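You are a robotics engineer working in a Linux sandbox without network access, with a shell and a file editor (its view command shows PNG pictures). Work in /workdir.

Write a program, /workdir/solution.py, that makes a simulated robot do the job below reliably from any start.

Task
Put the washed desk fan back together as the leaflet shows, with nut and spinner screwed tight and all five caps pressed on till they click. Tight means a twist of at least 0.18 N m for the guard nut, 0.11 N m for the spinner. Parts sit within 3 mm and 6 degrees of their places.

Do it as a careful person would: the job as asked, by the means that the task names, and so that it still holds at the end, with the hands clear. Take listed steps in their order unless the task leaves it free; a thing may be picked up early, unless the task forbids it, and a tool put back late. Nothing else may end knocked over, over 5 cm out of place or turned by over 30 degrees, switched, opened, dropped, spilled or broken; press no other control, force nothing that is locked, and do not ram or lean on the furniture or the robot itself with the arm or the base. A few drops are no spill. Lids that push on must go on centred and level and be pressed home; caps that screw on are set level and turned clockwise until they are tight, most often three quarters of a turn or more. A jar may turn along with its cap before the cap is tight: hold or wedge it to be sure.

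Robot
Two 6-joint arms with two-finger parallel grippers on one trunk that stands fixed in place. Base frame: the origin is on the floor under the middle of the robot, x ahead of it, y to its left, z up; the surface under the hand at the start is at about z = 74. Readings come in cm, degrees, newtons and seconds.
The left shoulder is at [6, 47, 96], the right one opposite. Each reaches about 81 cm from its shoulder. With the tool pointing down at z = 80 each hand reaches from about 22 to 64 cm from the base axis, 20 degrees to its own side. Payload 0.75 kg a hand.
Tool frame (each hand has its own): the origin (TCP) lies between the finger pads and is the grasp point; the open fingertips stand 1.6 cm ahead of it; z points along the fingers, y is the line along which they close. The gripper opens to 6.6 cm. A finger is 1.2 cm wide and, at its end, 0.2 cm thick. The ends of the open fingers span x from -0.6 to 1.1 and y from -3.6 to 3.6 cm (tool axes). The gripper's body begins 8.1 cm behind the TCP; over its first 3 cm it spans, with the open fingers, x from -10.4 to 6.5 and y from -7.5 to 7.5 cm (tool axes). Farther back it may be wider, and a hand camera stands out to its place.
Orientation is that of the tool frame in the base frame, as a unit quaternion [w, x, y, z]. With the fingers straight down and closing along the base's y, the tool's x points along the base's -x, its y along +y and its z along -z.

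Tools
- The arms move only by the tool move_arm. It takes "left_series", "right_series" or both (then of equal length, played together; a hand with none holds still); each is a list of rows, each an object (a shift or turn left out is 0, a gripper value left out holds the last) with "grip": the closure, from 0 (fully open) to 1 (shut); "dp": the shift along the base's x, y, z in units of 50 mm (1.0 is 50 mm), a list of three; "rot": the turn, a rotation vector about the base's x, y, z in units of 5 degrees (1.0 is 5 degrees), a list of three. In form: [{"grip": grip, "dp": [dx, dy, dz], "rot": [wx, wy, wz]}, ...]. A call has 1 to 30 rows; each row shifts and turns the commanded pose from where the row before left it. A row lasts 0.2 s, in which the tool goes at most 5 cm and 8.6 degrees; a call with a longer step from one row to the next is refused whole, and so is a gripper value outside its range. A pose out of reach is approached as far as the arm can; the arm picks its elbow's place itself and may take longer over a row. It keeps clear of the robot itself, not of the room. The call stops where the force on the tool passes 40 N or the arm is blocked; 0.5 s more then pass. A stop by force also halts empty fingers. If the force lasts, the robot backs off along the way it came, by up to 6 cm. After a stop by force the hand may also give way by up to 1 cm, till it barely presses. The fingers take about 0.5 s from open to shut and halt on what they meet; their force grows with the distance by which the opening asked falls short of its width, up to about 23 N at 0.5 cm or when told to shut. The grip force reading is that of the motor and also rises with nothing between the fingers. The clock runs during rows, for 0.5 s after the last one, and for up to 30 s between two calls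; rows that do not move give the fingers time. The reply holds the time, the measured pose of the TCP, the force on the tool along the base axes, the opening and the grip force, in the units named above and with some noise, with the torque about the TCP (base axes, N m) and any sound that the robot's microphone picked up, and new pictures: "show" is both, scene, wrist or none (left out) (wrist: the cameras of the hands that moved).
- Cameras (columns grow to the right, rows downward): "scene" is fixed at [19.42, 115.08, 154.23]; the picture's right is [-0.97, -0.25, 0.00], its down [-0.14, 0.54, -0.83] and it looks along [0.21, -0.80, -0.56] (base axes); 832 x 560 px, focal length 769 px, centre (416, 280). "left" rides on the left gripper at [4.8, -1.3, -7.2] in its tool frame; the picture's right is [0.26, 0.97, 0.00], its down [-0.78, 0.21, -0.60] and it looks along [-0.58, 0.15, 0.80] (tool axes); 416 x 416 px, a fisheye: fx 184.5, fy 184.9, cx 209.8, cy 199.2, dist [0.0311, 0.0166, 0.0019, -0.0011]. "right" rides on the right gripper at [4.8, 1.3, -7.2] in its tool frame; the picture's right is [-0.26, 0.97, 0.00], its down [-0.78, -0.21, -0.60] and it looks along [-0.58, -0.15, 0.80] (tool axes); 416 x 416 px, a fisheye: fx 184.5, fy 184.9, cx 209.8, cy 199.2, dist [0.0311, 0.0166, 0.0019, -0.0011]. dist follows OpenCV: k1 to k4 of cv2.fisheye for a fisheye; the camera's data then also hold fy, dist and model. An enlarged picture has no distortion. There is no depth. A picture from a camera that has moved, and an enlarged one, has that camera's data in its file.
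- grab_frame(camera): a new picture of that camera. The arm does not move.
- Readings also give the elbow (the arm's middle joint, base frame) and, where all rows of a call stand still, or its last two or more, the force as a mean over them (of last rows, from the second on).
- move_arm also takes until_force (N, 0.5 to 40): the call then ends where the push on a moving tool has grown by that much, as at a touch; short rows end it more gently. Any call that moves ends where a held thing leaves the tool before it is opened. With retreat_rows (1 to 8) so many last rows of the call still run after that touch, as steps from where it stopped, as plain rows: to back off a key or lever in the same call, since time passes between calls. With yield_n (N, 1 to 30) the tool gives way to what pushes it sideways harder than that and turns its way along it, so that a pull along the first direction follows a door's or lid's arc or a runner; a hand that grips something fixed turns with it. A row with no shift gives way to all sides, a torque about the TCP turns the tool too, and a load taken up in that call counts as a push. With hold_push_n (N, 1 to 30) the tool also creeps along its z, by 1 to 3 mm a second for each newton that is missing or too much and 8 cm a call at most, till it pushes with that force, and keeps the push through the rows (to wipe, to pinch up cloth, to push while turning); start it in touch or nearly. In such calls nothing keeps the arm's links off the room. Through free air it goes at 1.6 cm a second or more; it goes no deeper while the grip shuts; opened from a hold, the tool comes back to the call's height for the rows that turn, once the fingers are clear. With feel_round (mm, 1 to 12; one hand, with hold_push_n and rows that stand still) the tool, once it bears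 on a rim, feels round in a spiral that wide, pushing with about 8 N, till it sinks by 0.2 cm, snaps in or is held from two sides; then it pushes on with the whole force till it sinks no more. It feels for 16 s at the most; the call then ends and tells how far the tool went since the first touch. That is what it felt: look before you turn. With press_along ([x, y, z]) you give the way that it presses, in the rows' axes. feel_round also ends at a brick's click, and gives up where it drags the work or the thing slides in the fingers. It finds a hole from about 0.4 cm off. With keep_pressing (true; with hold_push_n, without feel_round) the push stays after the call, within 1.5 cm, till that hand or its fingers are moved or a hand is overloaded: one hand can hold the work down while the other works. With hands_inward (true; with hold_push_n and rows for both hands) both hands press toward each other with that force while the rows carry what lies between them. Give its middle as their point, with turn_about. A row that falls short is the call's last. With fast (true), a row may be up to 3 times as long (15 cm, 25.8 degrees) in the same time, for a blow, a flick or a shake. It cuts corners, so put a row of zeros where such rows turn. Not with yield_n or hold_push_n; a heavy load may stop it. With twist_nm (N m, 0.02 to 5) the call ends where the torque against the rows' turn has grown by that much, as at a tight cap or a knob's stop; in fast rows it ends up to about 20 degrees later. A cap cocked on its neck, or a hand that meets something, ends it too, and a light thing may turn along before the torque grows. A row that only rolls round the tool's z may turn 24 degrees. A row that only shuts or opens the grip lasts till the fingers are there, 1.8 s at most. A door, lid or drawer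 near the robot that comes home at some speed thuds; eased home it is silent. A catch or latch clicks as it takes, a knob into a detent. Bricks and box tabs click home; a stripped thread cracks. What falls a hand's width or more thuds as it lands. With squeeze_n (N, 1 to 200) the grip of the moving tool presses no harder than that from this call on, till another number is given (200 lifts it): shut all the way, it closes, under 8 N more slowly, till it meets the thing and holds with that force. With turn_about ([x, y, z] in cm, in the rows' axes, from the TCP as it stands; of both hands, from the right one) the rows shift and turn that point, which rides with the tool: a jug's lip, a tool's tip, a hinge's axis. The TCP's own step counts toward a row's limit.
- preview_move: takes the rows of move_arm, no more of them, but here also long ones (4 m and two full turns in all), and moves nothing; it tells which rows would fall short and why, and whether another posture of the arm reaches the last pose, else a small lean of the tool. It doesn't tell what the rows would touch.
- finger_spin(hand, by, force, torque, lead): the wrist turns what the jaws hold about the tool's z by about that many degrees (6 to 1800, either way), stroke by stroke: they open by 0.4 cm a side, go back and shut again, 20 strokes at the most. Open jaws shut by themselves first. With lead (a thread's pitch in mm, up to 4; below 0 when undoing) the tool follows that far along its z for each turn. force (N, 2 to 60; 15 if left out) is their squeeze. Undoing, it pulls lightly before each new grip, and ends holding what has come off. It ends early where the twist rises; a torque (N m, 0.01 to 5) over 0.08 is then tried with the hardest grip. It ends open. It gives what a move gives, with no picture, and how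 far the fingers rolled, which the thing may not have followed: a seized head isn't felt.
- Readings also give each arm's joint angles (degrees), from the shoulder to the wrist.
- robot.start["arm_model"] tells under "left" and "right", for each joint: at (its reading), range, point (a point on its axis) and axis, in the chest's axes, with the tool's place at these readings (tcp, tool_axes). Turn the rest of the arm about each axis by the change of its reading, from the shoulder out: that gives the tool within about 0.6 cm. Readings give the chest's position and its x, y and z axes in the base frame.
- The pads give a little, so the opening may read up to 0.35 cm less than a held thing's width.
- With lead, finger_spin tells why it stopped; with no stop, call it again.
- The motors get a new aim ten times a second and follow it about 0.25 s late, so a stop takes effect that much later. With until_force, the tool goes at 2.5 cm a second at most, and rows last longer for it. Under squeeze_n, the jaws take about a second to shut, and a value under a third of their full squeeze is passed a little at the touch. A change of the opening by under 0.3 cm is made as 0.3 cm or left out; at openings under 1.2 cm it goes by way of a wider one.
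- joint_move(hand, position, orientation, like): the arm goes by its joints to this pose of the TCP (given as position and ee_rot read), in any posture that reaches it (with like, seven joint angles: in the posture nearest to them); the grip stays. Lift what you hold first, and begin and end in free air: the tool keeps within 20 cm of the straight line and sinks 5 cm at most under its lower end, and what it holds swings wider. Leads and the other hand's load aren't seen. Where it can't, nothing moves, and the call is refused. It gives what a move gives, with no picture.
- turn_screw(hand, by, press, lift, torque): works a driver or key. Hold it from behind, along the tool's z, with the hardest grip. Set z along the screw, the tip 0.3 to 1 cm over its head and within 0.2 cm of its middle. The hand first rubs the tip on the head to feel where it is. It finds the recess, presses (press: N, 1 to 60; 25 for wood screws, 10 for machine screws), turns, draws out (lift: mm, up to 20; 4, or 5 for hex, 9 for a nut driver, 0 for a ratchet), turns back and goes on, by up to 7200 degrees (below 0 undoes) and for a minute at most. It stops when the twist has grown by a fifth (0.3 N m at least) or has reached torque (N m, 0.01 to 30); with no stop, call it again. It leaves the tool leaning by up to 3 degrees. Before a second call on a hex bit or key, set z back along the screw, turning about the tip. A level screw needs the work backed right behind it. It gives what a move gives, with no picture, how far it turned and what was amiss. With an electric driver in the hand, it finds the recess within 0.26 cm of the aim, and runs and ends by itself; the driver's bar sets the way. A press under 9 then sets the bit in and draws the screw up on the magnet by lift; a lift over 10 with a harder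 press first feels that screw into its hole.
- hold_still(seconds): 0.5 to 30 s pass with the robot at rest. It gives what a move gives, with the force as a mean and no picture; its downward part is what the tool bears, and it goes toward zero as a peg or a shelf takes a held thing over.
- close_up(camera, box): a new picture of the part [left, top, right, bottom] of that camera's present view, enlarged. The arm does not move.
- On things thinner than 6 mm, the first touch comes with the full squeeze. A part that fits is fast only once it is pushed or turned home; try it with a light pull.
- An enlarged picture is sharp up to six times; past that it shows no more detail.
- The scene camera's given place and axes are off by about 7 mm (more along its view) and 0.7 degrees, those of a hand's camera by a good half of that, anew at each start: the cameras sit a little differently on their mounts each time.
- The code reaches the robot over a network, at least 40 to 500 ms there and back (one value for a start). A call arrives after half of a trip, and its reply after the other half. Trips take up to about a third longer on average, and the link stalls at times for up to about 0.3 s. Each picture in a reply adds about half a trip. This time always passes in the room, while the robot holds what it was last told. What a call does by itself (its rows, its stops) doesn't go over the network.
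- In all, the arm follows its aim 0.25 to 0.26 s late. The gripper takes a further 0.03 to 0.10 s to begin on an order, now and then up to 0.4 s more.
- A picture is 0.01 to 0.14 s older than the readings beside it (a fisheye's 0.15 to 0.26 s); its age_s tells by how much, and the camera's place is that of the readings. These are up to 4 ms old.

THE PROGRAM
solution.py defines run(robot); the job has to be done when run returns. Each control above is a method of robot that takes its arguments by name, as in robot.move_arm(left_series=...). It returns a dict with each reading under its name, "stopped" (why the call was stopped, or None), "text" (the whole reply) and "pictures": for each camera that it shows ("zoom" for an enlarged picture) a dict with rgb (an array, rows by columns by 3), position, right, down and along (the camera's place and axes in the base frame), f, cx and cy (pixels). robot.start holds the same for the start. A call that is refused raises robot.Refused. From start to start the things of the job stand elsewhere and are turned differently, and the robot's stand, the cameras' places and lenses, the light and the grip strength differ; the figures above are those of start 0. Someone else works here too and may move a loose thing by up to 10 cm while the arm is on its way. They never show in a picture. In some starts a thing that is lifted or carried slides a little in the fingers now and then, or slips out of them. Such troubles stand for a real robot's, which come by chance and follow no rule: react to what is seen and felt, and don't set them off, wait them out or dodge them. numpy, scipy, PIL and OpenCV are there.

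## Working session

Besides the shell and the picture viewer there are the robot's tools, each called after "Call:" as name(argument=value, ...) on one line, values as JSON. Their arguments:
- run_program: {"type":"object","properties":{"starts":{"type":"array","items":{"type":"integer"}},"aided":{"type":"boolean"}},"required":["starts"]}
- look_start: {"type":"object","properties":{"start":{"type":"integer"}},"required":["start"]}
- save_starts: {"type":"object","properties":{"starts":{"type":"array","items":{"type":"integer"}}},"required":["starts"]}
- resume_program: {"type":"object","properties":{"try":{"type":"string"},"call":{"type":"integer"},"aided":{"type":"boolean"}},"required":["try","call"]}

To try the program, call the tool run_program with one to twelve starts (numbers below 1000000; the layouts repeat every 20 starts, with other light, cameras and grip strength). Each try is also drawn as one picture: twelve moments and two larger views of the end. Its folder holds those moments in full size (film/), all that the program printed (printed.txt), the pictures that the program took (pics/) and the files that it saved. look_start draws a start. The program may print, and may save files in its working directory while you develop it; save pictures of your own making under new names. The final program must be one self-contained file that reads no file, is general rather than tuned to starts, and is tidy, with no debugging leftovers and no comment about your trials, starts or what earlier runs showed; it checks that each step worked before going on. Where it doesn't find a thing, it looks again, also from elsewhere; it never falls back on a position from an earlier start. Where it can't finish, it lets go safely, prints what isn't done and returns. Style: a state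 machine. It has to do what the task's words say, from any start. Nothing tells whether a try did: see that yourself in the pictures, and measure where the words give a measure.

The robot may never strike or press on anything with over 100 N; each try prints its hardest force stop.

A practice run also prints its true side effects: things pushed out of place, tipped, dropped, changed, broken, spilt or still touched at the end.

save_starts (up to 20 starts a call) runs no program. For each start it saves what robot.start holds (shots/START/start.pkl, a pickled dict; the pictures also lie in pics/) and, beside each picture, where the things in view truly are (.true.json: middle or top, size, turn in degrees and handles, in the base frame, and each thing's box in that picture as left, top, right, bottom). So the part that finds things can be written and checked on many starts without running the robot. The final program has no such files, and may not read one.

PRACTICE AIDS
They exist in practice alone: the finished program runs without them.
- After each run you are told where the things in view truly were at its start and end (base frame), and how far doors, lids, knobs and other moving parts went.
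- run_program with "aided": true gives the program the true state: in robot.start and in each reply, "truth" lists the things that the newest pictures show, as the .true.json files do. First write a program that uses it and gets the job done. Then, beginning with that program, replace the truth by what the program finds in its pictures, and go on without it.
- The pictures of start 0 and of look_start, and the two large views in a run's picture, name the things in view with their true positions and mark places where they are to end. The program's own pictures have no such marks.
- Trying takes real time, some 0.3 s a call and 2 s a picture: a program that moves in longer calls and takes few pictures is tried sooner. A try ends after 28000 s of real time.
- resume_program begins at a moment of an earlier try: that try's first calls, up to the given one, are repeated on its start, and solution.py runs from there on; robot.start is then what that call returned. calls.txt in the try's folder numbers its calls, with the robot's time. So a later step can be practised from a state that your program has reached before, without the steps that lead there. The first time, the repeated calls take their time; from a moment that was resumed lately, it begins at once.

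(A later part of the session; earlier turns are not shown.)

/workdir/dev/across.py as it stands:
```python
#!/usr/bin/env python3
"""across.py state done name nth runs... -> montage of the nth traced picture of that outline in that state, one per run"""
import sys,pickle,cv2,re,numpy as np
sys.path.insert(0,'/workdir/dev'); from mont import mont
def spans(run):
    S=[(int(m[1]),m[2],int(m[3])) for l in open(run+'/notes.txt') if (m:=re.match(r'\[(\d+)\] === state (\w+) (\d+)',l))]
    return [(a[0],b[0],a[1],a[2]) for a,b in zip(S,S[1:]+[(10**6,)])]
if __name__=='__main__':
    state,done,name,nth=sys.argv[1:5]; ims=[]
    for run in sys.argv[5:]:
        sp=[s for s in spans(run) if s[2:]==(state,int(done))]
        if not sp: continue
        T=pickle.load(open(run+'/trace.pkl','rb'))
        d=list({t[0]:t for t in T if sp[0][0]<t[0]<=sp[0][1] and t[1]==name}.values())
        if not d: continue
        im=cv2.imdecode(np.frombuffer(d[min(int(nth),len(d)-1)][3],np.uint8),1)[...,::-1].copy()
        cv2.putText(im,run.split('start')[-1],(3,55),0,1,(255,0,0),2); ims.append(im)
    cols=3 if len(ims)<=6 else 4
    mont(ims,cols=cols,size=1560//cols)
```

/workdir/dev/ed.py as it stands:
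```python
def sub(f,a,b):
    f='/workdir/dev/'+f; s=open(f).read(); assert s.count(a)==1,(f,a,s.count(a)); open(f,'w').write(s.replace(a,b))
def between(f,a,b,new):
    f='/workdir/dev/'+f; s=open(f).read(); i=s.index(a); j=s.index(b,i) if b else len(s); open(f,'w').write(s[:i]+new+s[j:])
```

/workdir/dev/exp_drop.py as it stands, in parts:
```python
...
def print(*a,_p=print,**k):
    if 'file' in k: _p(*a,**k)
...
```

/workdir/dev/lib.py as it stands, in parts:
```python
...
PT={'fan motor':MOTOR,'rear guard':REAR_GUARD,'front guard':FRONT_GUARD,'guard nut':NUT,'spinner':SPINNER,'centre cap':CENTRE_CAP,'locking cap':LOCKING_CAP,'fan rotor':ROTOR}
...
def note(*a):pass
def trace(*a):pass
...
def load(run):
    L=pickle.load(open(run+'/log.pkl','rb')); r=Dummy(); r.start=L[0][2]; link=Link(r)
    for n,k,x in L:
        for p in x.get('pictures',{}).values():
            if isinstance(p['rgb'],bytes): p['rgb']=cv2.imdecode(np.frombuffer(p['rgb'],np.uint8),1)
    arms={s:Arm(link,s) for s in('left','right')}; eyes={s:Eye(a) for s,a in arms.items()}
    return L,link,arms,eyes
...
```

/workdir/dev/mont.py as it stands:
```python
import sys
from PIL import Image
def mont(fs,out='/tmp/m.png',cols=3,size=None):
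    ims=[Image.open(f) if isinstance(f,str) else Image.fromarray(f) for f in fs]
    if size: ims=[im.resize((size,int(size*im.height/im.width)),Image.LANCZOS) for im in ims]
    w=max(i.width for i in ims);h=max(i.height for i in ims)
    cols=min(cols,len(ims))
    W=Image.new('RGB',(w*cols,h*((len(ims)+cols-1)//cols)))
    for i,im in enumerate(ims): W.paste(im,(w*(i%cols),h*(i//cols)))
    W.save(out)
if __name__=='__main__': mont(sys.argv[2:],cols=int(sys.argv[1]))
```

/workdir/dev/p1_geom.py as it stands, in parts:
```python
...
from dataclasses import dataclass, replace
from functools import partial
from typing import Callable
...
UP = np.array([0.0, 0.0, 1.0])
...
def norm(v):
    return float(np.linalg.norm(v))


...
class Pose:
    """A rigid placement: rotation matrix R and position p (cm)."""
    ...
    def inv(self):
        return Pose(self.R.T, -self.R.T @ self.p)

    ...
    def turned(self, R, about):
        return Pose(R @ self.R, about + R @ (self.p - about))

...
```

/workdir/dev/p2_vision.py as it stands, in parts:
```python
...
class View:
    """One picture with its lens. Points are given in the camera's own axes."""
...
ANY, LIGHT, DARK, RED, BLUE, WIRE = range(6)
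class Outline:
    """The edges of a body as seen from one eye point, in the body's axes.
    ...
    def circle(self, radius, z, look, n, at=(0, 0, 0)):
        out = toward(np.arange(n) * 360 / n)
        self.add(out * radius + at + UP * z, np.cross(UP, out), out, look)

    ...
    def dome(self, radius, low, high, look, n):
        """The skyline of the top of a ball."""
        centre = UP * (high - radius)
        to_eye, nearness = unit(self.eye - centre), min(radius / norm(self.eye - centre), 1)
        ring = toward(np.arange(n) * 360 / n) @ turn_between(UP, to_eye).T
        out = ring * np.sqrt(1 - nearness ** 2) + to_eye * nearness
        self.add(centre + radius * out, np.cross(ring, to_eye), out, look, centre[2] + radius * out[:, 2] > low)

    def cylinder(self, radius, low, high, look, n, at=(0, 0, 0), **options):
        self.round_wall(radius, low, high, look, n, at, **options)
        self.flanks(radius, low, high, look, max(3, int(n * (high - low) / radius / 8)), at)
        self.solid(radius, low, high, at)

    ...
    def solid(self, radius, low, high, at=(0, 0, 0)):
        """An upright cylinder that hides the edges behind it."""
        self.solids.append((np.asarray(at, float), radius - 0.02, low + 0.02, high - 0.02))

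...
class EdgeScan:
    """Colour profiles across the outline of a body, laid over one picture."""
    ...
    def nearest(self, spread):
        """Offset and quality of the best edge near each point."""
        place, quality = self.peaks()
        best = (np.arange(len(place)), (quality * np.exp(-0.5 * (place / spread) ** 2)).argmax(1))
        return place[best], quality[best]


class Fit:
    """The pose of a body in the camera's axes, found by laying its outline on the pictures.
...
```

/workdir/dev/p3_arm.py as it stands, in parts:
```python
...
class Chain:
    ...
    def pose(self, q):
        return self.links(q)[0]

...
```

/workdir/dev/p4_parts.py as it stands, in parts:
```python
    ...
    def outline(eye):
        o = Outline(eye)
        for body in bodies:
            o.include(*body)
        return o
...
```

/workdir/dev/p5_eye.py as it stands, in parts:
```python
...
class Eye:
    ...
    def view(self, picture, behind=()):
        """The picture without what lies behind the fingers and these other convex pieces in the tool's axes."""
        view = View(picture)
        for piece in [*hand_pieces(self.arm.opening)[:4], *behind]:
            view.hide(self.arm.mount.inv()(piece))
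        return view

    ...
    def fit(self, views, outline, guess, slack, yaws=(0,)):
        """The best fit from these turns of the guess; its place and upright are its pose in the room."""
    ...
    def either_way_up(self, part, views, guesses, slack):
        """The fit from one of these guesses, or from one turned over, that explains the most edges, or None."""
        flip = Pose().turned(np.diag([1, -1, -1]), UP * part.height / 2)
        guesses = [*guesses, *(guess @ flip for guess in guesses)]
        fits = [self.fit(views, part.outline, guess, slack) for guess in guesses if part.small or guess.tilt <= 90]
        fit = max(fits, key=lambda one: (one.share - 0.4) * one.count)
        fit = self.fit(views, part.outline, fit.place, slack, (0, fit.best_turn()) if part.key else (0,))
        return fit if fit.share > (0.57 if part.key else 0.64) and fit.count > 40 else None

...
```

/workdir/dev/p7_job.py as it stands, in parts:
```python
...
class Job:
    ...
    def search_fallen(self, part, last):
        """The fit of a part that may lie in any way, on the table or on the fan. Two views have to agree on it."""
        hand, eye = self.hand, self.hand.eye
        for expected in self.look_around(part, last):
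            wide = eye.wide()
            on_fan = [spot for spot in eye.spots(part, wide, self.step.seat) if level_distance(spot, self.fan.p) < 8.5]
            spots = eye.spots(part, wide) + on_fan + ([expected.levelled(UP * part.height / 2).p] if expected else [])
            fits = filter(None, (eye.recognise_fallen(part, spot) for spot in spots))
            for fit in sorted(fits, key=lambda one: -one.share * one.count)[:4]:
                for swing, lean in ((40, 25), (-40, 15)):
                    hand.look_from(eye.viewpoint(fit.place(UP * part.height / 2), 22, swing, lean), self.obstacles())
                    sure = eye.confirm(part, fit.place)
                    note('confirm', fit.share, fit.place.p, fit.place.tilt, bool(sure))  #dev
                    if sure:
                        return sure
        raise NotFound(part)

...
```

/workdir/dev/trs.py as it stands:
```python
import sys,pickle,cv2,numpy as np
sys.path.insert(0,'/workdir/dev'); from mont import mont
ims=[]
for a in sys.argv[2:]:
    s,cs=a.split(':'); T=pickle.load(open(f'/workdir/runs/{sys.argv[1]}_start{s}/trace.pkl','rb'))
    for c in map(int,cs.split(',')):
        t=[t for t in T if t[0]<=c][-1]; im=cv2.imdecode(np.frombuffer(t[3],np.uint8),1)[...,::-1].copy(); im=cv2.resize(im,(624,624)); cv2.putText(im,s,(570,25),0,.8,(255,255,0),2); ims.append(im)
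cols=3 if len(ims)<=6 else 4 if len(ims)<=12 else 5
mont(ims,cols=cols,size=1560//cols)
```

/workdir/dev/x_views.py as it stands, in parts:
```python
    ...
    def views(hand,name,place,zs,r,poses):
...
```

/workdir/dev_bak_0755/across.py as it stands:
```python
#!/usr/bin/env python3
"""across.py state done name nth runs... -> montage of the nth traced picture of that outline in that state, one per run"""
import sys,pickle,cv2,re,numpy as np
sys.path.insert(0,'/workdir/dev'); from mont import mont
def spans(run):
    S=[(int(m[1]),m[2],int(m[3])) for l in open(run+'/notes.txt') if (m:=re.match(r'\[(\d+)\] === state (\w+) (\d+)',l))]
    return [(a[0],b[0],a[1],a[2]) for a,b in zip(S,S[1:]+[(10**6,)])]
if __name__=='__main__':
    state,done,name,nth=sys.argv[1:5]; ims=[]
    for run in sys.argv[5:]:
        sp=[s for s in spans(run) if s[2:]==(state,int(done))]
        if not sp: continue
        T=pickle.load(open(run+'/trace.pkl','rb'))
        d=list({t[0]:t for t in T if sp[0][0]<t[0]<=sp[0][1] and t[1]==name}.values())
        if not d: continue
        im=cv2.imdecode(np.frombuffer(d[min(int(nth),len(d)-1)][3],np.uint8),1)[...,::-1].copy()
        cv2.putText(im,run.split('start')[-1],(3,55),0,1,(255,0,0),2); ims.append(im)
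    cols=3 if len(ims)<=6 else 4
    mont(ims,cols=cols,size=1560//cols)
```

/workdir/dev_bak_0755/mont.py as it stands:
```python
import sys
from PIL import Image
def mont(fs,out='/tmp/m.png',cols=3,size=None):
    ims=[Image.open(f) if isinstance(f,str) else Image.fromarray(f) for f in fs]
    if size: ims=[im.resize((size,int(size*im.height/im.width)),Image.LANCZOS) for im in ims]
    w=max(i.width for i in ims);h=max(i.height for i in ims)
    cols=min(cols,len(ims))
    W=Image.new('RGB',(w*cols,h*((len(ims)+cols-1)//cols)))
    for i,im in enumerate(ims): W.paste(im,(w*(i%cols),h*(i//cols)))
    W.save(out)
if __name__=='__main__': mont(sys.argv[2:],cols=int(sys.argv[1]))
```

```bash
cd /workdir/dev; python3 trs.py 029 1:395,511,698,1179 4:257,524 6:267 13:548 17:305 8:810; grep -h -n "confirm" ../runs/029_start{1,4,6}/notes.txt | head -70
```

```text
180:[179] confirm 0.78 [36.09 -0.48 85.27] 28.13 True
219:[214] confirm 0.89 [54.96 28.82 74.52] 0.12 True
342:[301] confirm 0.9 [40.62 20.23 75.66] 178.48 False
346:[306] confirm 0.9 [40.62 20.23 75.66] 178.48 False
350:[313] confirm 0.76 [39.08 -4.92 73.56] 65.14 False
354:[317] confirm 0.76 [39.08 -4.92 73.56] 65.14 False
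358:[321] confirm 0.67 [38.96 10.37 93.64] 117.27 False
362:[325] confirm 0.67 [38.96 10.37 93.64] 117.27 False
400:[335] confirm 0.86 [40.57 20.25 75.7 ] 179.59 False
404:[340] confirm 0.86 [40.57 20.25 75.7 ] 179.59 False
442:[350] confirm 0.86 [34.6  -9.72 72.77] 45.49 False
446:[354] confirm 0.86 [34.6  -9.72 72.77] 45.49 False
450:[361] confirm 0.9 [40.61 20.24 75.7 ] 178.9 False
454:[366] confirm 0.9 [40.61 20.24 75.7 ] 178.9 False
492:[378] confirm 0.93 [40.65 20.24 75.7 ] 178.7 False
496:[383] confirm 0.93 [40.65 20.24 75.7 ] 178.7 False
500:[390] confirm 0.79 [37.96 -2.39 75.1 ] 69.64 False
504:[395] confirm 0.79 [37.96 -2.39 75.1 ] 69.64 True
571:[415] confirm 0.77 [41.64 -1.04 76.02] 87.18 False
575:[419] confirm 0.77 [41.64 -1.04 76.02] 87.18 False
579:[425] confirm 0.76 [38.12 -2.55 73.85] 114.32 False
583:[432] confirm 0.76 [38.12 -2.55 73.85] 114.32 False
621:[442] confirm 0.86 [40.57 20.25 75.69] 179.57 False
625:[447] confirm 0.86 [40.57 20.25 75.69] 179.57 False
629:[454] confirm 0.7 [ 37.98 -12.09  72.93] 44.13 False
633:[458] confirm 0.7 [ 37.98 -12.09  72.93] 44.13 False
671:[468] confirm 0.92 [40.62 20.27 75.75] 178.95 False
675:[473] confirm 0.92 [40.62 20.27 75.75] 178.95 False
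679:[480] confirm 0.84 [34.71 -9.32 73.08] 45.56 False
683:[485] confirm 0.84 [34.71 -9.32 73.08] 45.56 False
721:[495] confirm 0.92 [40.62 20.29 75.66] 178.44 False
725:[500] confirm 0.92 [40.62 20.29 75.66] 178.44 False
729:[506] confirm 0.76 [37.68 -2.11 75.25] 69.87 False
733:[511] confirm 0.76 [37.68 -2.11 75.25] 69.87 True
800:[531] confirm 0.75 [38.13 -5.47 74.74] 104.49 False
804:[537] confirm 0.75 [38.13 -5.47 74.74] 104.49 False
808:[541] confirm 0.83 [41.95 -0.94 74.41] 89.24 True
875:[583] confirm 0.78 [50.47  5.55 73.71] 0.69 True
1112:[686] confirm 0.75 [36.05 -4.49 89.13] 82.38 False
1116:[690] confirm 0.75 [36.05 -4.49 89.13] 82.38 False
1120:[694] confirm 0.67 [ 63.53 -13.8   73.33] 113.17 False
1124:[698] confirm 0.67 [ 63.53 -13.8   73.33] 113.17 True
1256:[723] confirm 0.76 [ 62.53 -13.56  72.17] 71.11 False
1260:[727] confirm 0.76 [ 62.53 -13.56  72.17] 71.11 True
1357:[749] confirm 0.72 [ 62.67 -14.89  74.26] 75.36 False
1361:[753] confirm 0.72 [ 62.67 -14.89  74.26] 75.36 False
1365:[757] confirm 0.66 [ 62.79 -25.32  74.27] 67.79 False
1369:[762] confirm 0.66 [ 62.79 -25.32  74.27] 67.79 True
1446:[808] confirm 0.86 [ 48.18 -15.63  75.18] 4.8 True
1865:[1139] confirm 0.97 [ 41.54 -13.86  74.14] 0.1 True
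1947:[1179] confirm 0.74 [34.6   5.73 92.62] 108.74 True
2020:[1204] confirm 0.73 [33.86  5.15 91.76] 97.93 False
2024:[1209] confirm 0.73 [33.86  5.15 91.76] 97.93 True
2102:[1242] confirm 0.71 [33.72  4.5  93.48] 98.29 False
2106:[1246] confirm 0.71 [33.72  4.5  93.48] 98.29 False
2110:[1250] confirm 0.93 [37.1  -4.54 91.92] 23.73 True
2167:[1287] confirm 0.86 [50.13  5.32 73.94] 0.17 True
141:[146] confirm 0.86 [46.94  8.05 74.03] 0.2 True
257:[229] confirm 0.81 [37.11 -6.23 73.  ] 66.15 False
261:[233] confirm 0.81 [37.11 -6.23 73.  ] 66.15 False
265:[237] confirm 0.65 [35.85 -2.75 93.12] 89.4 False
269:[241] confirm 0.65 [35.85 -2.75 93.12] 89.4 False
290:[251] confirm 0.69 [ 34.1  -14.7   74.71] 54.35 False
294:[257] confirm 0.69 [ 34.1  -14.7   74.71] 54.35 True
345:[276] confirm 0.86 [ 35.76 -12.29  74.36] 56.18 False
349:[282] confirm 0.86 [ 35.76 -12.29  74.36] 56.18 False
370:[299] confirm 0.75 [34.1  -7.33 74.08] 73.38 False
374:[303] confirm 0.75 [34.1  -7.33 74.08] 73.38 True
442:[323] confirm 0.77 [32.65 -5.92 73.92] 69.03 False
446:[327] confirm 0.77 [32.65 -5.92 73.92] 69.03 False
```

View /tmp/m.png

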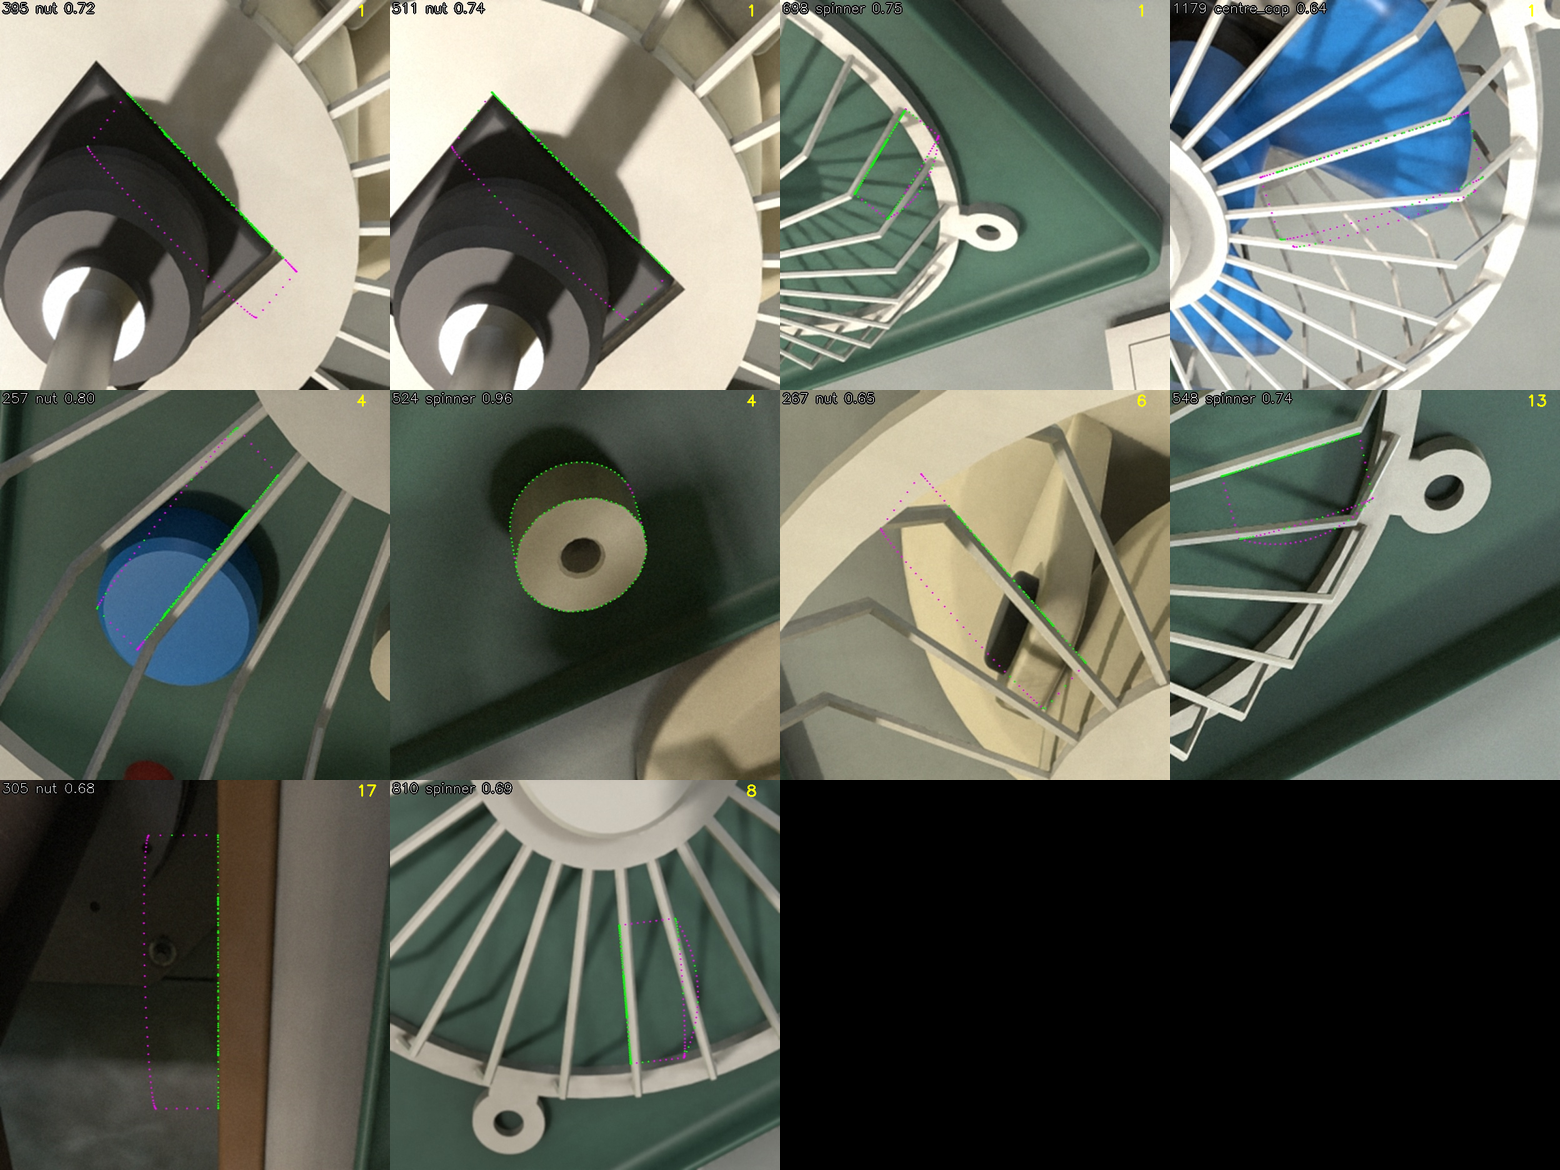

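```bash
cd /workdir/dev; python3 trs.py 029 1:301,306,335,340,361,366; sed -n 325,348p ../runs/029_start1/notes.txt; cat logw.py; cat lib.py; sed -n '/^class EdgeScan/,/^class RimSearch/p' p2_vision.py
```

```text
[296]      fit nut 0.62 261 [37.97 11.91 91.65] d [-0.01  0.01  0.02] tilt 75.71 yaw 157.32
[296]      fit nut 0.47 212 [38.47 11.02 92.08] d [-0.    0.1  -0.09] tilt 79.75 yaw -71.06
[296]      fit nut 0.66 261 [38.97 10.36 93.62] d [-0.04 -0.05  0.04] tilt 117.21 yaw 120.44
[296]      fit nut 0.49 212 [38.38 11.45 93.8 ] d [-0.05 -0.04 -0.  ] tilt 97.6 yaw 137.96
[296]      fit nut 0.58 212 [37.6  12.02 92.95] d [-0.1   0.03 -0.05] tilt 101.49 yaw -35.47
[296]      fit nut 0.51 201 [39.14 12.39 92.73] d [-0.13 -0.11 -0.  ] tilt 82.19 yaw 146.17
[296]      fit nut 0.49 201 [38.98 12.77 94.07] d [-0.16 -0.04  0.01] tilt 82.26 yaw -41.13
[296]      fit nut 0.42 152 [39.   12.98 95.28] d [-0.01 -0.03  0.  ] tilt 82.51 yaw 127.7
[296]      fit nut 0.57 201 [37.6  10.64 92.  ] d [-0.01  0.05  0.03] tilt 104.17 yaw 157.22
[296]      fit nut 0.41 201 [39.79 11.27 92.33] d [-0.04  0.09 -0.08] tilt 100.27 yaw -70.88
[296]      fit nut 0.63 201 [37.95 11.02 92.99] d [-0.03 -0.09  0.07] tilt 62.81 yaw 120.43
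[296]      fit nut 0.45 152 [39.3  12.44 93.63] d [-0.07 -0.07 -0.02] tilt 82.64 yaw 138.03
[296]      fit nut 0.53 201 [38.23 13.22 92.74] d [-0.13  0.03  0.01] tilt 78.78 yaw -35.42
[296]      fit nut 0.67 212 [38.96 10.37 93.64] d [-0.01  0.01  0.02] tilt 117.27 yaw 120.48
[301]      fit nut 0.58 260 [40.64 20.25 75.73] d [0.02 0.02 0.07] tilt 179.88 yaw 23.83
[301]      fit nut 0.47 200 [40.66 20.25 74.35] d [ 0.04 -0.01  0.09] tilt 0.16 yaw 23.83
[301]      fit nut 0.57 260 [40.64 20.25 75.73] d [-0. -0.  0.] tilt 179.89 yaw 23.83
[301] confirm 0.9 [40.62 20.23 75.66] 178.48 False
[306]      fit nut 0.57 257 [40.62 20.33 75.83] d [0.   0.1  0.17] tilt 179.75 yaw 23.83
[306]      fit nut 0.44 197 [40.61 20.3  74.43] d [-0.01  0.03  0.17] tilt 0.34 yaw 23.83
[306]      fit nut 0.58 257 [40.62 20.33 75.83] d [-0.  0.  0.] tilt 179.76 yaw 23.83
[306] confirm 0.9 [40.62 20.23 75.66] 178.48 False
[313]      fit nut 0.24 202 [39.32 -4.59 74.02] d [0.23 0.32 0.47] tilt 67.48 yaw 116.37
[313]      fit nut 0.21 262 [38.63 -5.83 74.16] d [0.2  0.17 0.02] tilt 121.26 yaw 109.77

import pickle,time,traceback,io,base64,zlib
np.set_printoptions(suppress=True,linewidth=200,precision=2)
LOG=[];TRACE=[];BASE=[0];T0=time.time()
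class Spy:
    def __init__(s,r): s.r=r; s.start=r.start; s.Refused=r.Refused; LOG.append(('start',{},r.start))
    def __getattr__(s,n):
        def f(**k):
            r=getattr(s.r,n)(**k); LOG.append((n,k,r))
            snd=[l for l in r.get('text','').split('\n') if any(w in l for w in('sound','heard','click','thud','crack'))]
            if r.get('stopped') or snd: note('   !',n,r.get('stopped'),snd)
            for t in r.get('truth',[]): TRUTH[t['name']]=t
            return r
        return f
TRUTH={}
def truth(*names):
    names=[{'rotor':'fan rotor'}.get(n.name,n.name) if isinstance(n,Part) else n for n in names]
    for t in next((r['truth'] for n,k,r in LOG[::-1] if r.get('truth')),[]):
        if t['name'] in names and (t['name']!='locking cap' or t['centre'][2]>76 or t['tilt']>3): note('   truth',t['name'],t['centre'],t['yaw'],t['tilt'],t['foot_top_z'])
NOTES=open('notes.txt','w')
def note(*a): print(f'[{BASE[0]+len(LOG)-1}]',*[round(float(x),2) if isinstance(x,(float,np.floating)) else x for x in a],file=NOTES,flush=True)
def trace(eye,views,outline,guess,fit):
    name=getattr(outline,'func',outline).__name__.replace('_outline','')
    v=views[-1];im=cv2.resize(v.rgb.clip(0,255).astype(np.uint8),None,fx=1.5,fy=1.5,interpolation=cv2.INTER_CUBIC)
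    cv2.drawContours(im,cv2.findContours(cv2.resize(v.hidden,None,fx=1.5,fy=1.5),cv2.RETR_LIST,cv2.CHAIN_APPROX_NONE)[0],-1,(255,255,0),1)
    s=EdgeScan(v,fit.edges,fit.pose,3)
    if len(s.pixels):
        for u,a,b in zip(s.pixels,*s.nearest(1.)): cv2.circle(im,tuple(int(x) for x in np.rint(((u+.5)*1.5-.5)*8)),7,(0,255,0) if abs(a)<1 and b>.2 else (255,0,255),-1,cv2.LINE_AA,3)
    text=f'{BASE[0]+len(LOG)-1} {name} {fit.share:.2f}'
    cv2.putText(im,text,(3,20),0,.7,(0,0,0),4); cv2.putText(im,text,(3,20),0,.7,(255,255,255),1)
    TRACE.append((BASE[0]+len(LOG)-1,name,eye.arm.side,cv2.imencode('.jpg',im[...,::-1])[1].tobytes(),fit.pose.R,fit.pose.p,fit.share,fit.place.R,fit.place.p,eye.arm.mount.R,eye.arm.mount.p))
    note('     fit',name,fit.share,fit.count,fit.place.p,'d',fit.place.p-guess.p,'tilt',fit.place.tilt,'yaw',fit.place.yaw)
def save():
    for n,k,r in LOG[1:]:
        for p in r.get('pictures',{}).values(): p['rgb']=cv2.imencode('.jpg',np.ascontiguousarray(p['rgb']),[cv2.IMWRITE_JPEG_QUALITY,97,cv2.IMWRITE_JPEG_SAMPLING_FACTOR,cv2.IMWRITE_JPEG_SAMPLING_FACTOR_444])[1].tobytes()
    pickle.dump(LOG,open('log.pkl','wb')); pickle.dump(TRACE,open('trace.pkl','wb')); print('wall',round(time.time()-T0),'cpu',round(time.process_time()))
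class Packer(pickle.Pickler):
    def persistent_id(s,o):
        if isinstance(o,Spy): return 'ROBOT'
        if isinstance(o,Step): return 'HAND_OVER' if o is HAND_OVER else f'STEPS[{STEPS.index(o)}]'
        if isinstance(o,Part) or (callable(o) and globals().get(getattr(o,'__name__',''),None) is o): return next(k for k,v in globals().items() if v is o)
def snapshot(job,state):
    for h in job.hands: h.eye.lens.rgb=np.zeros((416,1),np.uint8)
    r=job.link.readings; job.link.readings={k:v for k,v in r.items() if k not in('pictures','truth')}
    with open(f'state_{BASE[0]+len(LOG)-1}_{state}.pkl','wb') as f: Packer(f).dump((job,state,BASE[0]+len(LOG)-1))
    job.link.readings=r; note('=== state',state,job.done,'t',r['time_s'])
def restore(blob,robot):
    class U(pickle.Unpickler):
        def persistent_load(s,k): return robot if k=='ROBOT' else eval(k)
    job,state,BASE[0]=U(io.BytesIO(zlib.decompress(base64.b64decode(blob)))).load(); job.link.readings.update(robot.start); exec(PATCH); return job,FORCE or state
import sys,pickle,glob,os,time
for f in sorted(glob.glob('/workdir/dev/p[1-9]_*.py')): exec(compile(open(f).read(),f,'exec'))
sys.path.insert(0,'/workdir/dev')
from mont import mont
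np.set_printoptions(suppress=True,linewidth=200,precision=2)
def draw(view,items=(),scale=2,text=None):
    im=cv2.resize(view.rgb.clip(0,255).astype(np.uint8),None,fx=scale,fy=scale,interpolation=cv2.INTER_CUBIC)
    cs,_=cv2.findContours(cv2.resize(view.hidden,None,fx=scale,fy=scale),cv2.RETR_LIST,cv2.CHAIN_APPROX_NONE); cv2.drawContours(im,cs,-1,(255,255,0),1)
    for shape,pose in items:
        s=EdgeScan(view,shape(pose.inv().p).edges(),pose,3); 
        if not len(s.pixels): continue
        o,q=s.nearest(1.)
        for u,a,b in zip(s.pixels,o,q):
            cv2.circle(im,tuple(int(x) for x in np.rint(((u+.5)*scale-.5)*8)),8 if scale>1 else 5,(0,255,0) if abs(a)<1 and b>.2 else (255,0,255),-1,cv2.LINE_AA,3)
    if text: cv2.putText(im,text,(3,16),0,.5,(0,0,0),3); cv2.putText(im,text,(3,16),0,.5,(255,255,255),1)
    return im
PT={'fan motor':MOTOR,'rear guard':REAR_GUARD,'front guard':FRONT_GUARD,'guard nut':NUT,'spinner':SPINNER,'centre cap':CENTRE_CAP,'locking cap':LOCKING_CAP,'fan rotor':ROTOR}
def tpose(t):
    p=np.array([t['centre'][0],t['centre'][1],74. if t['name']=='fan motor' else 74.36])
    return Pose(turn_z(t['yaw']),p)
class Dummy: pass
def note(*a):pass
def trace(*a):pass
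def truth(*a):pass
def load(run):
    L=pickle.load(open(run+'/log.pkl','rb')); r=Dummy(); r.start=L[0][2]; link=Link(r)
    for n,k,x in L:
        for p in x.get('pictures',{}).values():
            if isinstance(p['rgb'],bytes): p['rgb']=cv2.imdecode(np.frombuffer(p['rgb'],np.uint8),1)
    arms={s:Arm(link,s) for s in('left','right')}; eyes={s:Eye(a) for s,a in arms.items()}
    return L,link,arms,eyes
def state(run,call,name):
    class U(pickle.Unpickler):
        def persistent_load(s,k): return None if k=="ROBOT" else eval(k) if k[0]!="S" or "[" not in k or int(k[6:-1])<10 else STEPS[[0,1,2,3,4,5,9][int(k[6:-1])-10]]
        def find_class(s,m,n): return globals()[n] if n in globals() and not m.startswith(('numpy','collections','functools','builtins')) else super().find_class(m,n)
    return U(open(f'{run}/state_{call}_{name}.pkl','rb')).load()[0]
from across import spans
class EdgeScan:
    """Colour profiles across the outline of a body, laid over one picture."""

    STEP = 0.5

    def __init__(self, view, edges, pose, reach):
        points, along, outward, look, seen = edges
        pixels = view.project(pose(points))
        self.index = np.flatnonzero(seen & view.shows(pixels))
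        points, along, outward, self.look, self.pixels = (
            x[self.index] for x in (points, along, outward, look, pixels))

        def slope(direction):
            return (view.project(pose(points + 1e-3 * direction)) - self.pixels) * 1e3

        tangent = unit(slope(along))
        normal = tangent[:, ::-1] * [1, -1]
        self.normal = normal * np.where((normal * slope(outward)).sum(1) < 0, -1, 1)[:, None]
        by_shift = np.stack([(slope(axis) * self.normal).sum(1) for axis in np.eye(3)], 1)
        self.jacobian = np.hstack([by_shift, np.cross(points, by_shift)])
        half = int(np.ceil((reach + 4) / self.STEP))
        self.offsets = np.arange(-half, half + 1) * self.STEP
        self.strength = np.zeros((len(points), len(self.offsets)))
        if len(points):
            line = self.pixels[:, None] + self.offsets[:, None] * self.normal[:, None]
            self.strength = self.respond(sum(view.sample(line + s * tangent[:, None]) for s in (-1.2, 0, 1.2)) / 3)

    def respond(self, colours):
        """How strongly each place of each profile looks like the edge sought there."""
        smooth = ndimage.gaussian_filter1d(colours, 1.4, axis=1)
        change = np.linalg.norm(np.gradient(smooth, axis=1), axis=-1) / self.STEP
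        inner, outer = np.roll(smooth, 3, 1), np.roll(smooth, -3, 1)
        fits = np.ones_like(change)
        for look, measure, full in ((LIGHT, brightness, 0.03), (DARK, brightness, -0.08),
                                    (RED, redness, 0.25), (BLUE, blueness, 0.12)):
            rows = self.look == look
            fits[rows] = np.clip((measure(inner[rows]) - measure(outer[rows])) / full, 0, 1)
        strength = change * fits
        rows = self.look == WIRE
        grey = ndimage.gaussian_filter1d(smooth[rows].mean(-1), 1.5, axis=1)
        strength[rows] = np.maximum(grey - (np.roll(grey, 6, 1) + np.roll(grey, -6, 1)) / 2, 0)
        strength[:, :6] = strength[:, -6:] = 0
        return strength

    def votes(self, moves, blur):
        """The edge strength that the outline would lie on after each of these small moves."""
        width = blur / self.STEP
        clear = np.minimum(ndimage.gaussian_filter1d(self.peaks()[1], width, axis=1) * width * 2.5, 1)
        at = np.rint((moves @ self.jacobian.T - self.offsets[0]) / self.STEP).astype(int)
        return clear[np.arange(len(clear)), np.clip(at, 0, len(self.offsets) - 1)].sum(1)

    def peaks(self):
        s = self.strength
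        before, after = np.roll(s, 1, 1), np.roll(s, -1, 1)
        quality = np.where((s > before) & (s >= after) & (s > 2.5), s * s / (s * s + 50), 0)
        place = self.offsets + self.STEP * 0.5 * (after - before) / np.maximum(2 * s - before - after, 1e-6)
        return np.where(quality > 0, place, 0), quality

    def nearest(self, spread):
        """Offset and quality of the best edge near each point."""
        place, quality = self.peaks()
        best = (np.arange(len(place)), (quality * np.exp(-0.5 * (place / spread) ** 2)).argmax(1))
        return place[best], quality[best]


class Fit:
    """The pose of a body in the camera's axes, found by laying its outline on the pictures.

    slack is how far the guess may be off: cm along and degrees about the body's axes.
    share is the part of the outline in view that lies on an edge.
    """

    def __init__(self, views, outline, guess, slack):
        self.views, self.outline, self.pose = views, outline, guess
        slack = np.r_[slack[:3], np.radians(slack[3:])] + 1e-5
        self.edges = outline(guess.inv().p).edges()
        self.distance = norm(guess(self.edges[0].mean(0)))
        self.grain = max(0.022 * views[-1].focal[0] / self.distance, 1.0)
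        for scale in (1.0, 0.35):
            self.search(slack * scale)
        for spreads in ((3.0, 2.0, 1.4), (1.0, 0.8, 0.8)):
            self.edges = outline(self.pose.inv().p).edges()
            for spread in spreads:
                self.refine(guess, slack, spread * self.grain)

    def move(self, step):
        self.pose = self.pose @ Pose(turn(step[3:]), step[:3])

    def search(self, slack):
        """Try many moves, and then ever finer ones around the best of them."""
        random = np.random.default_rng(0)
        reaches = [np.clip(3 * slack[:3].max() * view.focal[0] / self.distance, 5, 80) for view in self.views]
        scans = [EdgeScan(view, self.edges, self.pose, reach) for view, reach in zip(self.views, reaches)]
        best = np.zeros((30, 6))
        for scale in (1.0, 0.4, 0.15):
            moves = np.vstack([best, np.repeat(best, 30, 0) + random.normal(size=(900, 6)) * slack * scale])
            votes = sum(scan.votes(moves, max(scale * reach / 12, 0.7)) for scan, reach in zip(scans, reaches))
            best = moves[np.argsort(-votes * np.exp(-0.01 * ((moves / slack) ** 2).sum(1)))[:30]]
        self.move(best[0])

    def refine(self, guess, slack, spread):
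        scans = [EdgeScan(view, self.edges, self.pose, 3 * spread) for view in self.views]
        offset, quality = (np.concatenate(x) for x in zip(*(scan.nearest(spread) for scan in scans)))
        jacobian = np.vstack([scan.jacobian for scan in scans])
        back = self.pose.inv() @ guess
        prior = np.diag(slack ** -2.0)
        step = np.zeros(6)
        for _ in range(4):
            weight = quality / (1 + ((offset - jacobian @ step) / spread) ** 2) ** 2
            information = jacobian.T @ (jacobian * weight[:, None]) + prior
            step = np.linalg.solve(information, jacobian.T @ (weight * offset) + prior @ np.r_[back.p, rotvec(back.R)])
        self.move(step)
        on_edge = np.minimum(2.5 * quality, 1) * (abs(offset - jacobian @ step) < self.grain)
        self.count = len(offset)
        self.share = float(on_edge.sum() / max(self.count, 1))
        doubt = np.sqrt(np.diag(np.linalg.inv(information)))
        self.doubt = np.r_[doubt[:3], np.degrees(doubt[3:])]

    def best_turn(self):
        """The turn about the body's own axis, within a quarter, after which it suits the pictures best."""
        def support(angle):
            pose = self.pose @ Pose(turn_z(angle))
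            edges = self.outline(pose.inv().p).edges()
            scans = [EdgeScan(view, edges, pose, 3) for view in self.views]
            return sum(scan.votes(np.zeros((1, 6)), 1.5)[0] for scan in scans) / (sum(len(scan.look) for scan in scans) + 1)

        return max(range(-45, 45), key=support)



class RimSearch:
```

View /tmp/m.png

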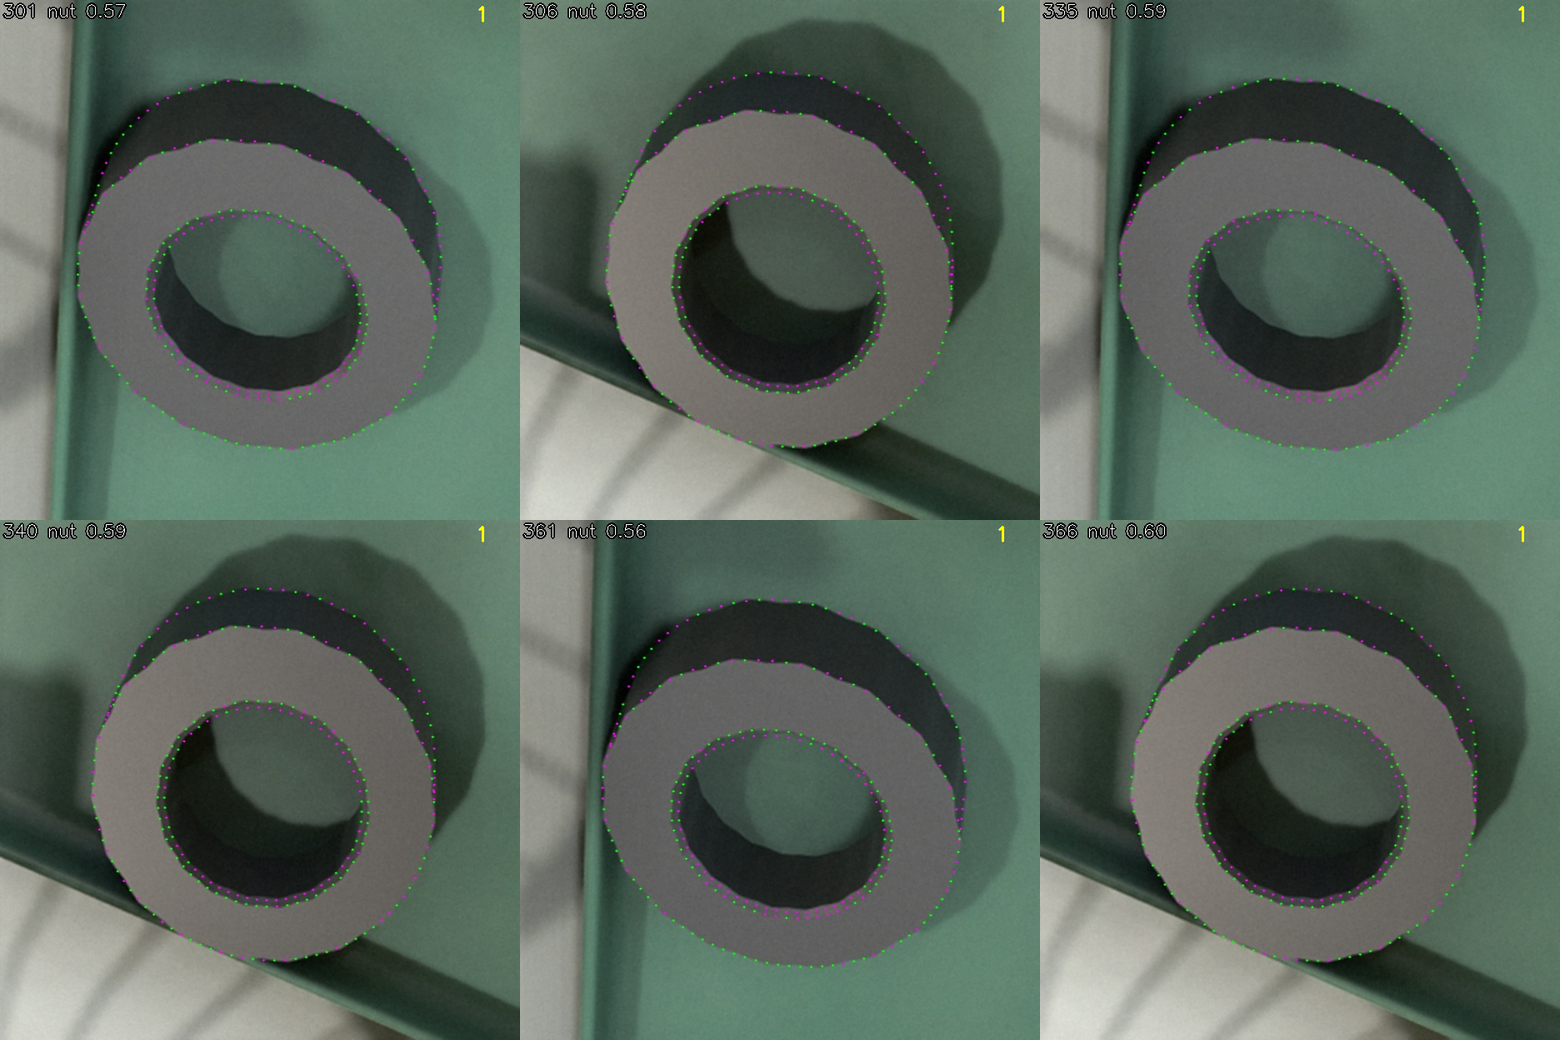

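```bash
cd /workdir/dev; cat > cov.py <<'E'
exec(open('lib.py').read())
import re
def cover(view,outline,pose,tol=1.5):
    edges=outline(pose.inv().p).edges(); grain=max(0.022*view.focal[0]/norm(pose(edges[0].mean(0))),1)
    scan=EdgeScan(view,edges,pose,3*grain); offset,quality=scan.nearest(grain)
    if len(offset)<5: return 0
    apart=np.linalg.norm(scan.pixels[:,None]-scan.pixels,axis=2)
    return np.average(np.minimum(2.5*quality,1)*(abs(offset)<tol*grain),weights=1/(apart<=0.06*apart.max()).sum(1))
NM={'nut':'guard nut','rotor':'fan rotor'}
rows=[]
for run in sorted(glob.glob('/workdir/runs/029*')):
    L,link,arms,eyes=load(run); T=pickle.load(open(run+'/trace.pkl','rb'))
    calls=[int(m) for m in re.findall(r'^\[(\d+)\] confirm',open(run+'/notes.txt').read(),re.M)]
    for c in calls:
        t=[t for t in T if t[0]==c][-1]; pic=L[c][2]['pictures']['zoom']; name=NM.get(t[1],t[1].replace('_',' ')); part=PT[name]
        place=Pose(t[7],t[8]); mid=place(UP*part.height/2)
        tr=[x for x in L[c][2].get('truth',[]) if x['name']==name]
        d,tt=min([(norm(np.array(x['centre'])-mid),x['tilt']) for x in tr],default=(99,0))
        ok=d<1.6 and abs(tt-place.tilt)<20
        v=View(pic); rows.append((name,ok,round(t[6],2),round(cover(v,part.outline,Pose(t[4],t[5]),1),2),round(cover(v,part.outline,Pose(t[4],t[5])),2),round(cover(v,part.outline,Pose(t[4],t[5]),2),2),run.split('start')[1],c,round(d,1),tt,round(place.tilt)))
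for name in PT:
    R=[r for r in rows if r[0]==name]
    if not R: continue
    print(name)
    for r in sorted([r for r in R if r[1]],key=lambda r:r[4])[:5]: print('  true ',*r[2:])
    for r in sorted([r for r in R if not r[1]],key=lambda r:-r[4])[:6]: print('  false',*r[2:])
E
python3 cov.py
```

```text
rear guard
  true  0.79 0.82 0.86 0.89 1 179 0.3 28 28
  true  0.82 0.84 0.88 0.91 6 149 0.1 8 8
  true  0.82 0.85 0.89 0.92 17 185 0.6 0 0
  true  0.83 0.86 0.9 0.92 13 222 0.3 0 0
  true  0.8 0.84 0.9 0.93 17 150 0.4 17 17
front guard
  true  0.77 0.89 0.92 0.95 1 808 0.2 5 5
  true  0.83 0.91 0.96 0.98 6 701 0.3 3 3
  true  0.83 0.91 0.96 0.99 8 996 0.4 4 4
  false 0.62 0.53 0.57 0.6 13 776 4.4 176 4
  false 0.6 0.52 0.56 0.58 13 743 4.4 176 4
  false 0.6 0.5 0.55 0.57 13 691 4.4 176 4
  false 0.49 0.44 0.53 0.56 4 666 25.6 176 0
  false 0.49 0.47 0.53 0.57 4 931 25.6 176 0
  false 0.52 0.46 0.52 0.55 17 663 4.2 177 3
guard nut
  true  0.61 0.55 0.73 0.78 17 276 0.4 0 0
  true  0.58 0.55 0.79 0.9 1 306 0.0 180 180
  true  0.59 0.63 0.79 0.92 1 335 0.0 180 180
  true  0.58 0.62 0.79 0.91 1 468 0.1 180 180
  true  0.54 0.58 0.8 0.91 1 378 0.1 180 180
  false 0.8 0.5 0.57 0.59 4 257 24.0 0 106
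  false 0.74 0.49 0.55 0.58 1 511 23.7 180 66
  false 0.76 0.53 0.55 0.56 1 541 22.8 180 96
  false 0.78 0.46 0.53 0.54 17 363 14.2 0 87
  false 0.77 0.49 0.53 0.53 4 365 18.7 0 76
  false 0.41 0.37 0.51 0.64 1 531 24.5 180 95
spinner
  true  0.76 0.72 0.78 0.8 6 557 0.5 85 95
  true  0.66 0.74 0.86 0.9 6 511 0.2 85 85
  true  0.92 0.85 0.89 0.94 6 446 0.2 126 126
  true  0.78 0.86 0.89 0.91 6 617 0.2 85 85
  true  0.91 0.95 0.97 0.99 6 657 0.2 0 0
  false 0.96 0.97 0.97 0.98 4 524 0.5 180 0
  false 0.75 0.57 0.68 0.73 1 698 32.6 172 74
  false 0.75 0.56 0.65 0.7 1 762 37.0 172 69
  false 0.73 0.51 0.62 0.72 13 591 32.1 90 52
  false 0.62 0.51 0.6 0.68 1 753 33.5 172 119
  false 0.55 0.46 0.59 0.61 1 690 5.3 172 89
centre cap
  true  0.72 0.75 0.76 0.77 1 1287 0.2 0 0
  true  0.85 0.85 0.87 0.88 6 829 0.1 10 10
  true  0.92 0.91 0.91 0.91 8 1085 0.4 159 159
  true  0.89 0.9 0.92 0.93 1 1250 0.4 24 24
  true  0.92 0.91 0.92 0.92 8 1132 0.4 159 159
  false 0.64 0.52 0.57 0.59 1 1179 7.9 22 61
  false 0.71 0.52 0.54 0.63 1 1209 7.1 22 85
  false 0.35 0.34 0.47 0.54 1 1246 9.6 24 92
  false 0.32 0.35 0.43 0.53 1 1242 9.9 24 79
  false 0.34 0.31 0.39 0.47 1 1204 7.8 22 115
locking cap
  true  0.87 0.9 0.93 0.94 6 790 0.2 0 0
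  true  0.91 0.94 0.94 0.97 8 1039 0.4 0 0
  true  0.93 0.96 0.97 0.98 1 1139 0.2 0 0
  true  0.96 0.97 0.98 0.99 13 860 0.1 0 0
fan rotor
  true  0.76 0.69 0.72 0.73 1 583 0.8 0 0
  true  0.79 0.74 0.76 0.77 17 411 0.2 0 0
  true  0.77 0.72 0.77 0.8 6 352 0.7 1 1
  true  0.87 0.83 0.84 0.85 4 441 1.0 0 0
  true  0.87 0.84 0.87 0.9 13 395 0.8 0 0
```

```bash
cd /workdir/dev; sed -n 1,20p p1_geom.py; python3 - <<'E'
from ed import *
sub('p2_vision.py','''        return max(range(-45, 45), key=support)



class RimSearch:''','''        return max(range(-45, 45), key=support)

    @cached_property
    def cover(self):
        """Like share, in the last picture, where pieces of the outline that fall together count once."""
        scan = EdgeScan(self.views[-1], self.edges, self.pose, 3 * self.grain)
        if len(scan.pixels) < 40:
            return 0.0
        offset, quality = scan.nearest(self.grain)
        apart = np.linalg.norm(scan.pixels[:, None] - scan.pixels, axis=2)
        crowd = (apart <= 0.06 * apart.max()).sum(1)
        return np.average(np.minimum(2.5 * quality, 1) * (abs(offset) < 1.5 * self.grain), weights=1 / crowd)


class RimSearch:''')
sub('p1_geom.py','from functools import partial','from functools import cached_property, partial')
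sub('p5_eye.py','key=lambda one: (one.share - 0.4) * one.count)','key=lambda one: (one.cover - 0.5) * one.count)')
sub('p5_eye.py','return fit if fit.share > (0.57 if part.key else 0.64) and fit.count > 40 else None','return fit if fit.cover > (0.7 if part.small else 0.63) else None')
sub('p7_job.py','key=lambda one: -one.share * one.count)[:4]','key=lambda one: -one.cover)[:3]')
sub('p7_job.py',"note('confirm', fit.share,","note('confirm', fit.cover,")
E
cat > t1.py <<'E'
exec(open('lib.py').read())
run='/workdir/runs/029_start4'
L,link,arms,eyes=load(run); T=pickle.load(open(run+'/trace.pkl','rb'))
t=[t for t in T if t[0]==524][-1]; v=View(L[524][2]['pictures']['zoom']); pose=Pose(t[4],t[5])
flip = Pose().turned(np.diag([1, -1, -1]), UP * 0.6)
ims=[]
for r in (.43,.45,.47,.49,.51):
    def o(eye):
        o = Outline(eye)
        o.cylinder(1.409, 0, 1.2, ANY, 80)
        o.dome(2.68, 1.2, 1.6, ANY, 160)
        o.solid(1.0, 1.1, 1.42)
        o.circle(r, 0, ANY, 40)
        return o
    f=Fit([v],o,pose@flip,[.1,.1,.1,3,3,0]); g=Fit([v],o,pose,[.1,.1,.1,3,3,0]); print(r,f.share,f.cover,f.count,g.cover,g.count)
E
python3 t1.py; sed -n '/^\[500\]/,/^\[560\]/p' ../runs/029_start6/notes.txt | grep -v "  fit" | head -50
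```

```text
from collections import defaultdict
from contextlib import suppress
from dataclasses import dataclass, replace
from functools import partial
from typing import Callable

import cv2
import numpy as np
from scipy import ndimage
from scipy.optimize import least_squares
from scipy.spatial.transform import Rotation

UP = np.array([0.0, 0.0, 1.0])


# ---------------------------------------------------------------- geometry

def norm(v):
    return float(np.linalg.norm(v))

0.43 0.7911309003829956 0.8869141558478715 173 0.9717990065510272 133
0.45 0.7844788432121277 0.8718139514123818 173 0.9717990065510272 133
0.47 0.8094713687896729 0.8871133496687835 173 0.9717990065510272 133
0.49 0.8285765647888184 0.9578696858643287 173 0.9717990065510272 133
0.51 0.932464063167572 0.9585106029332067 173 0.9717990065510272 133
```

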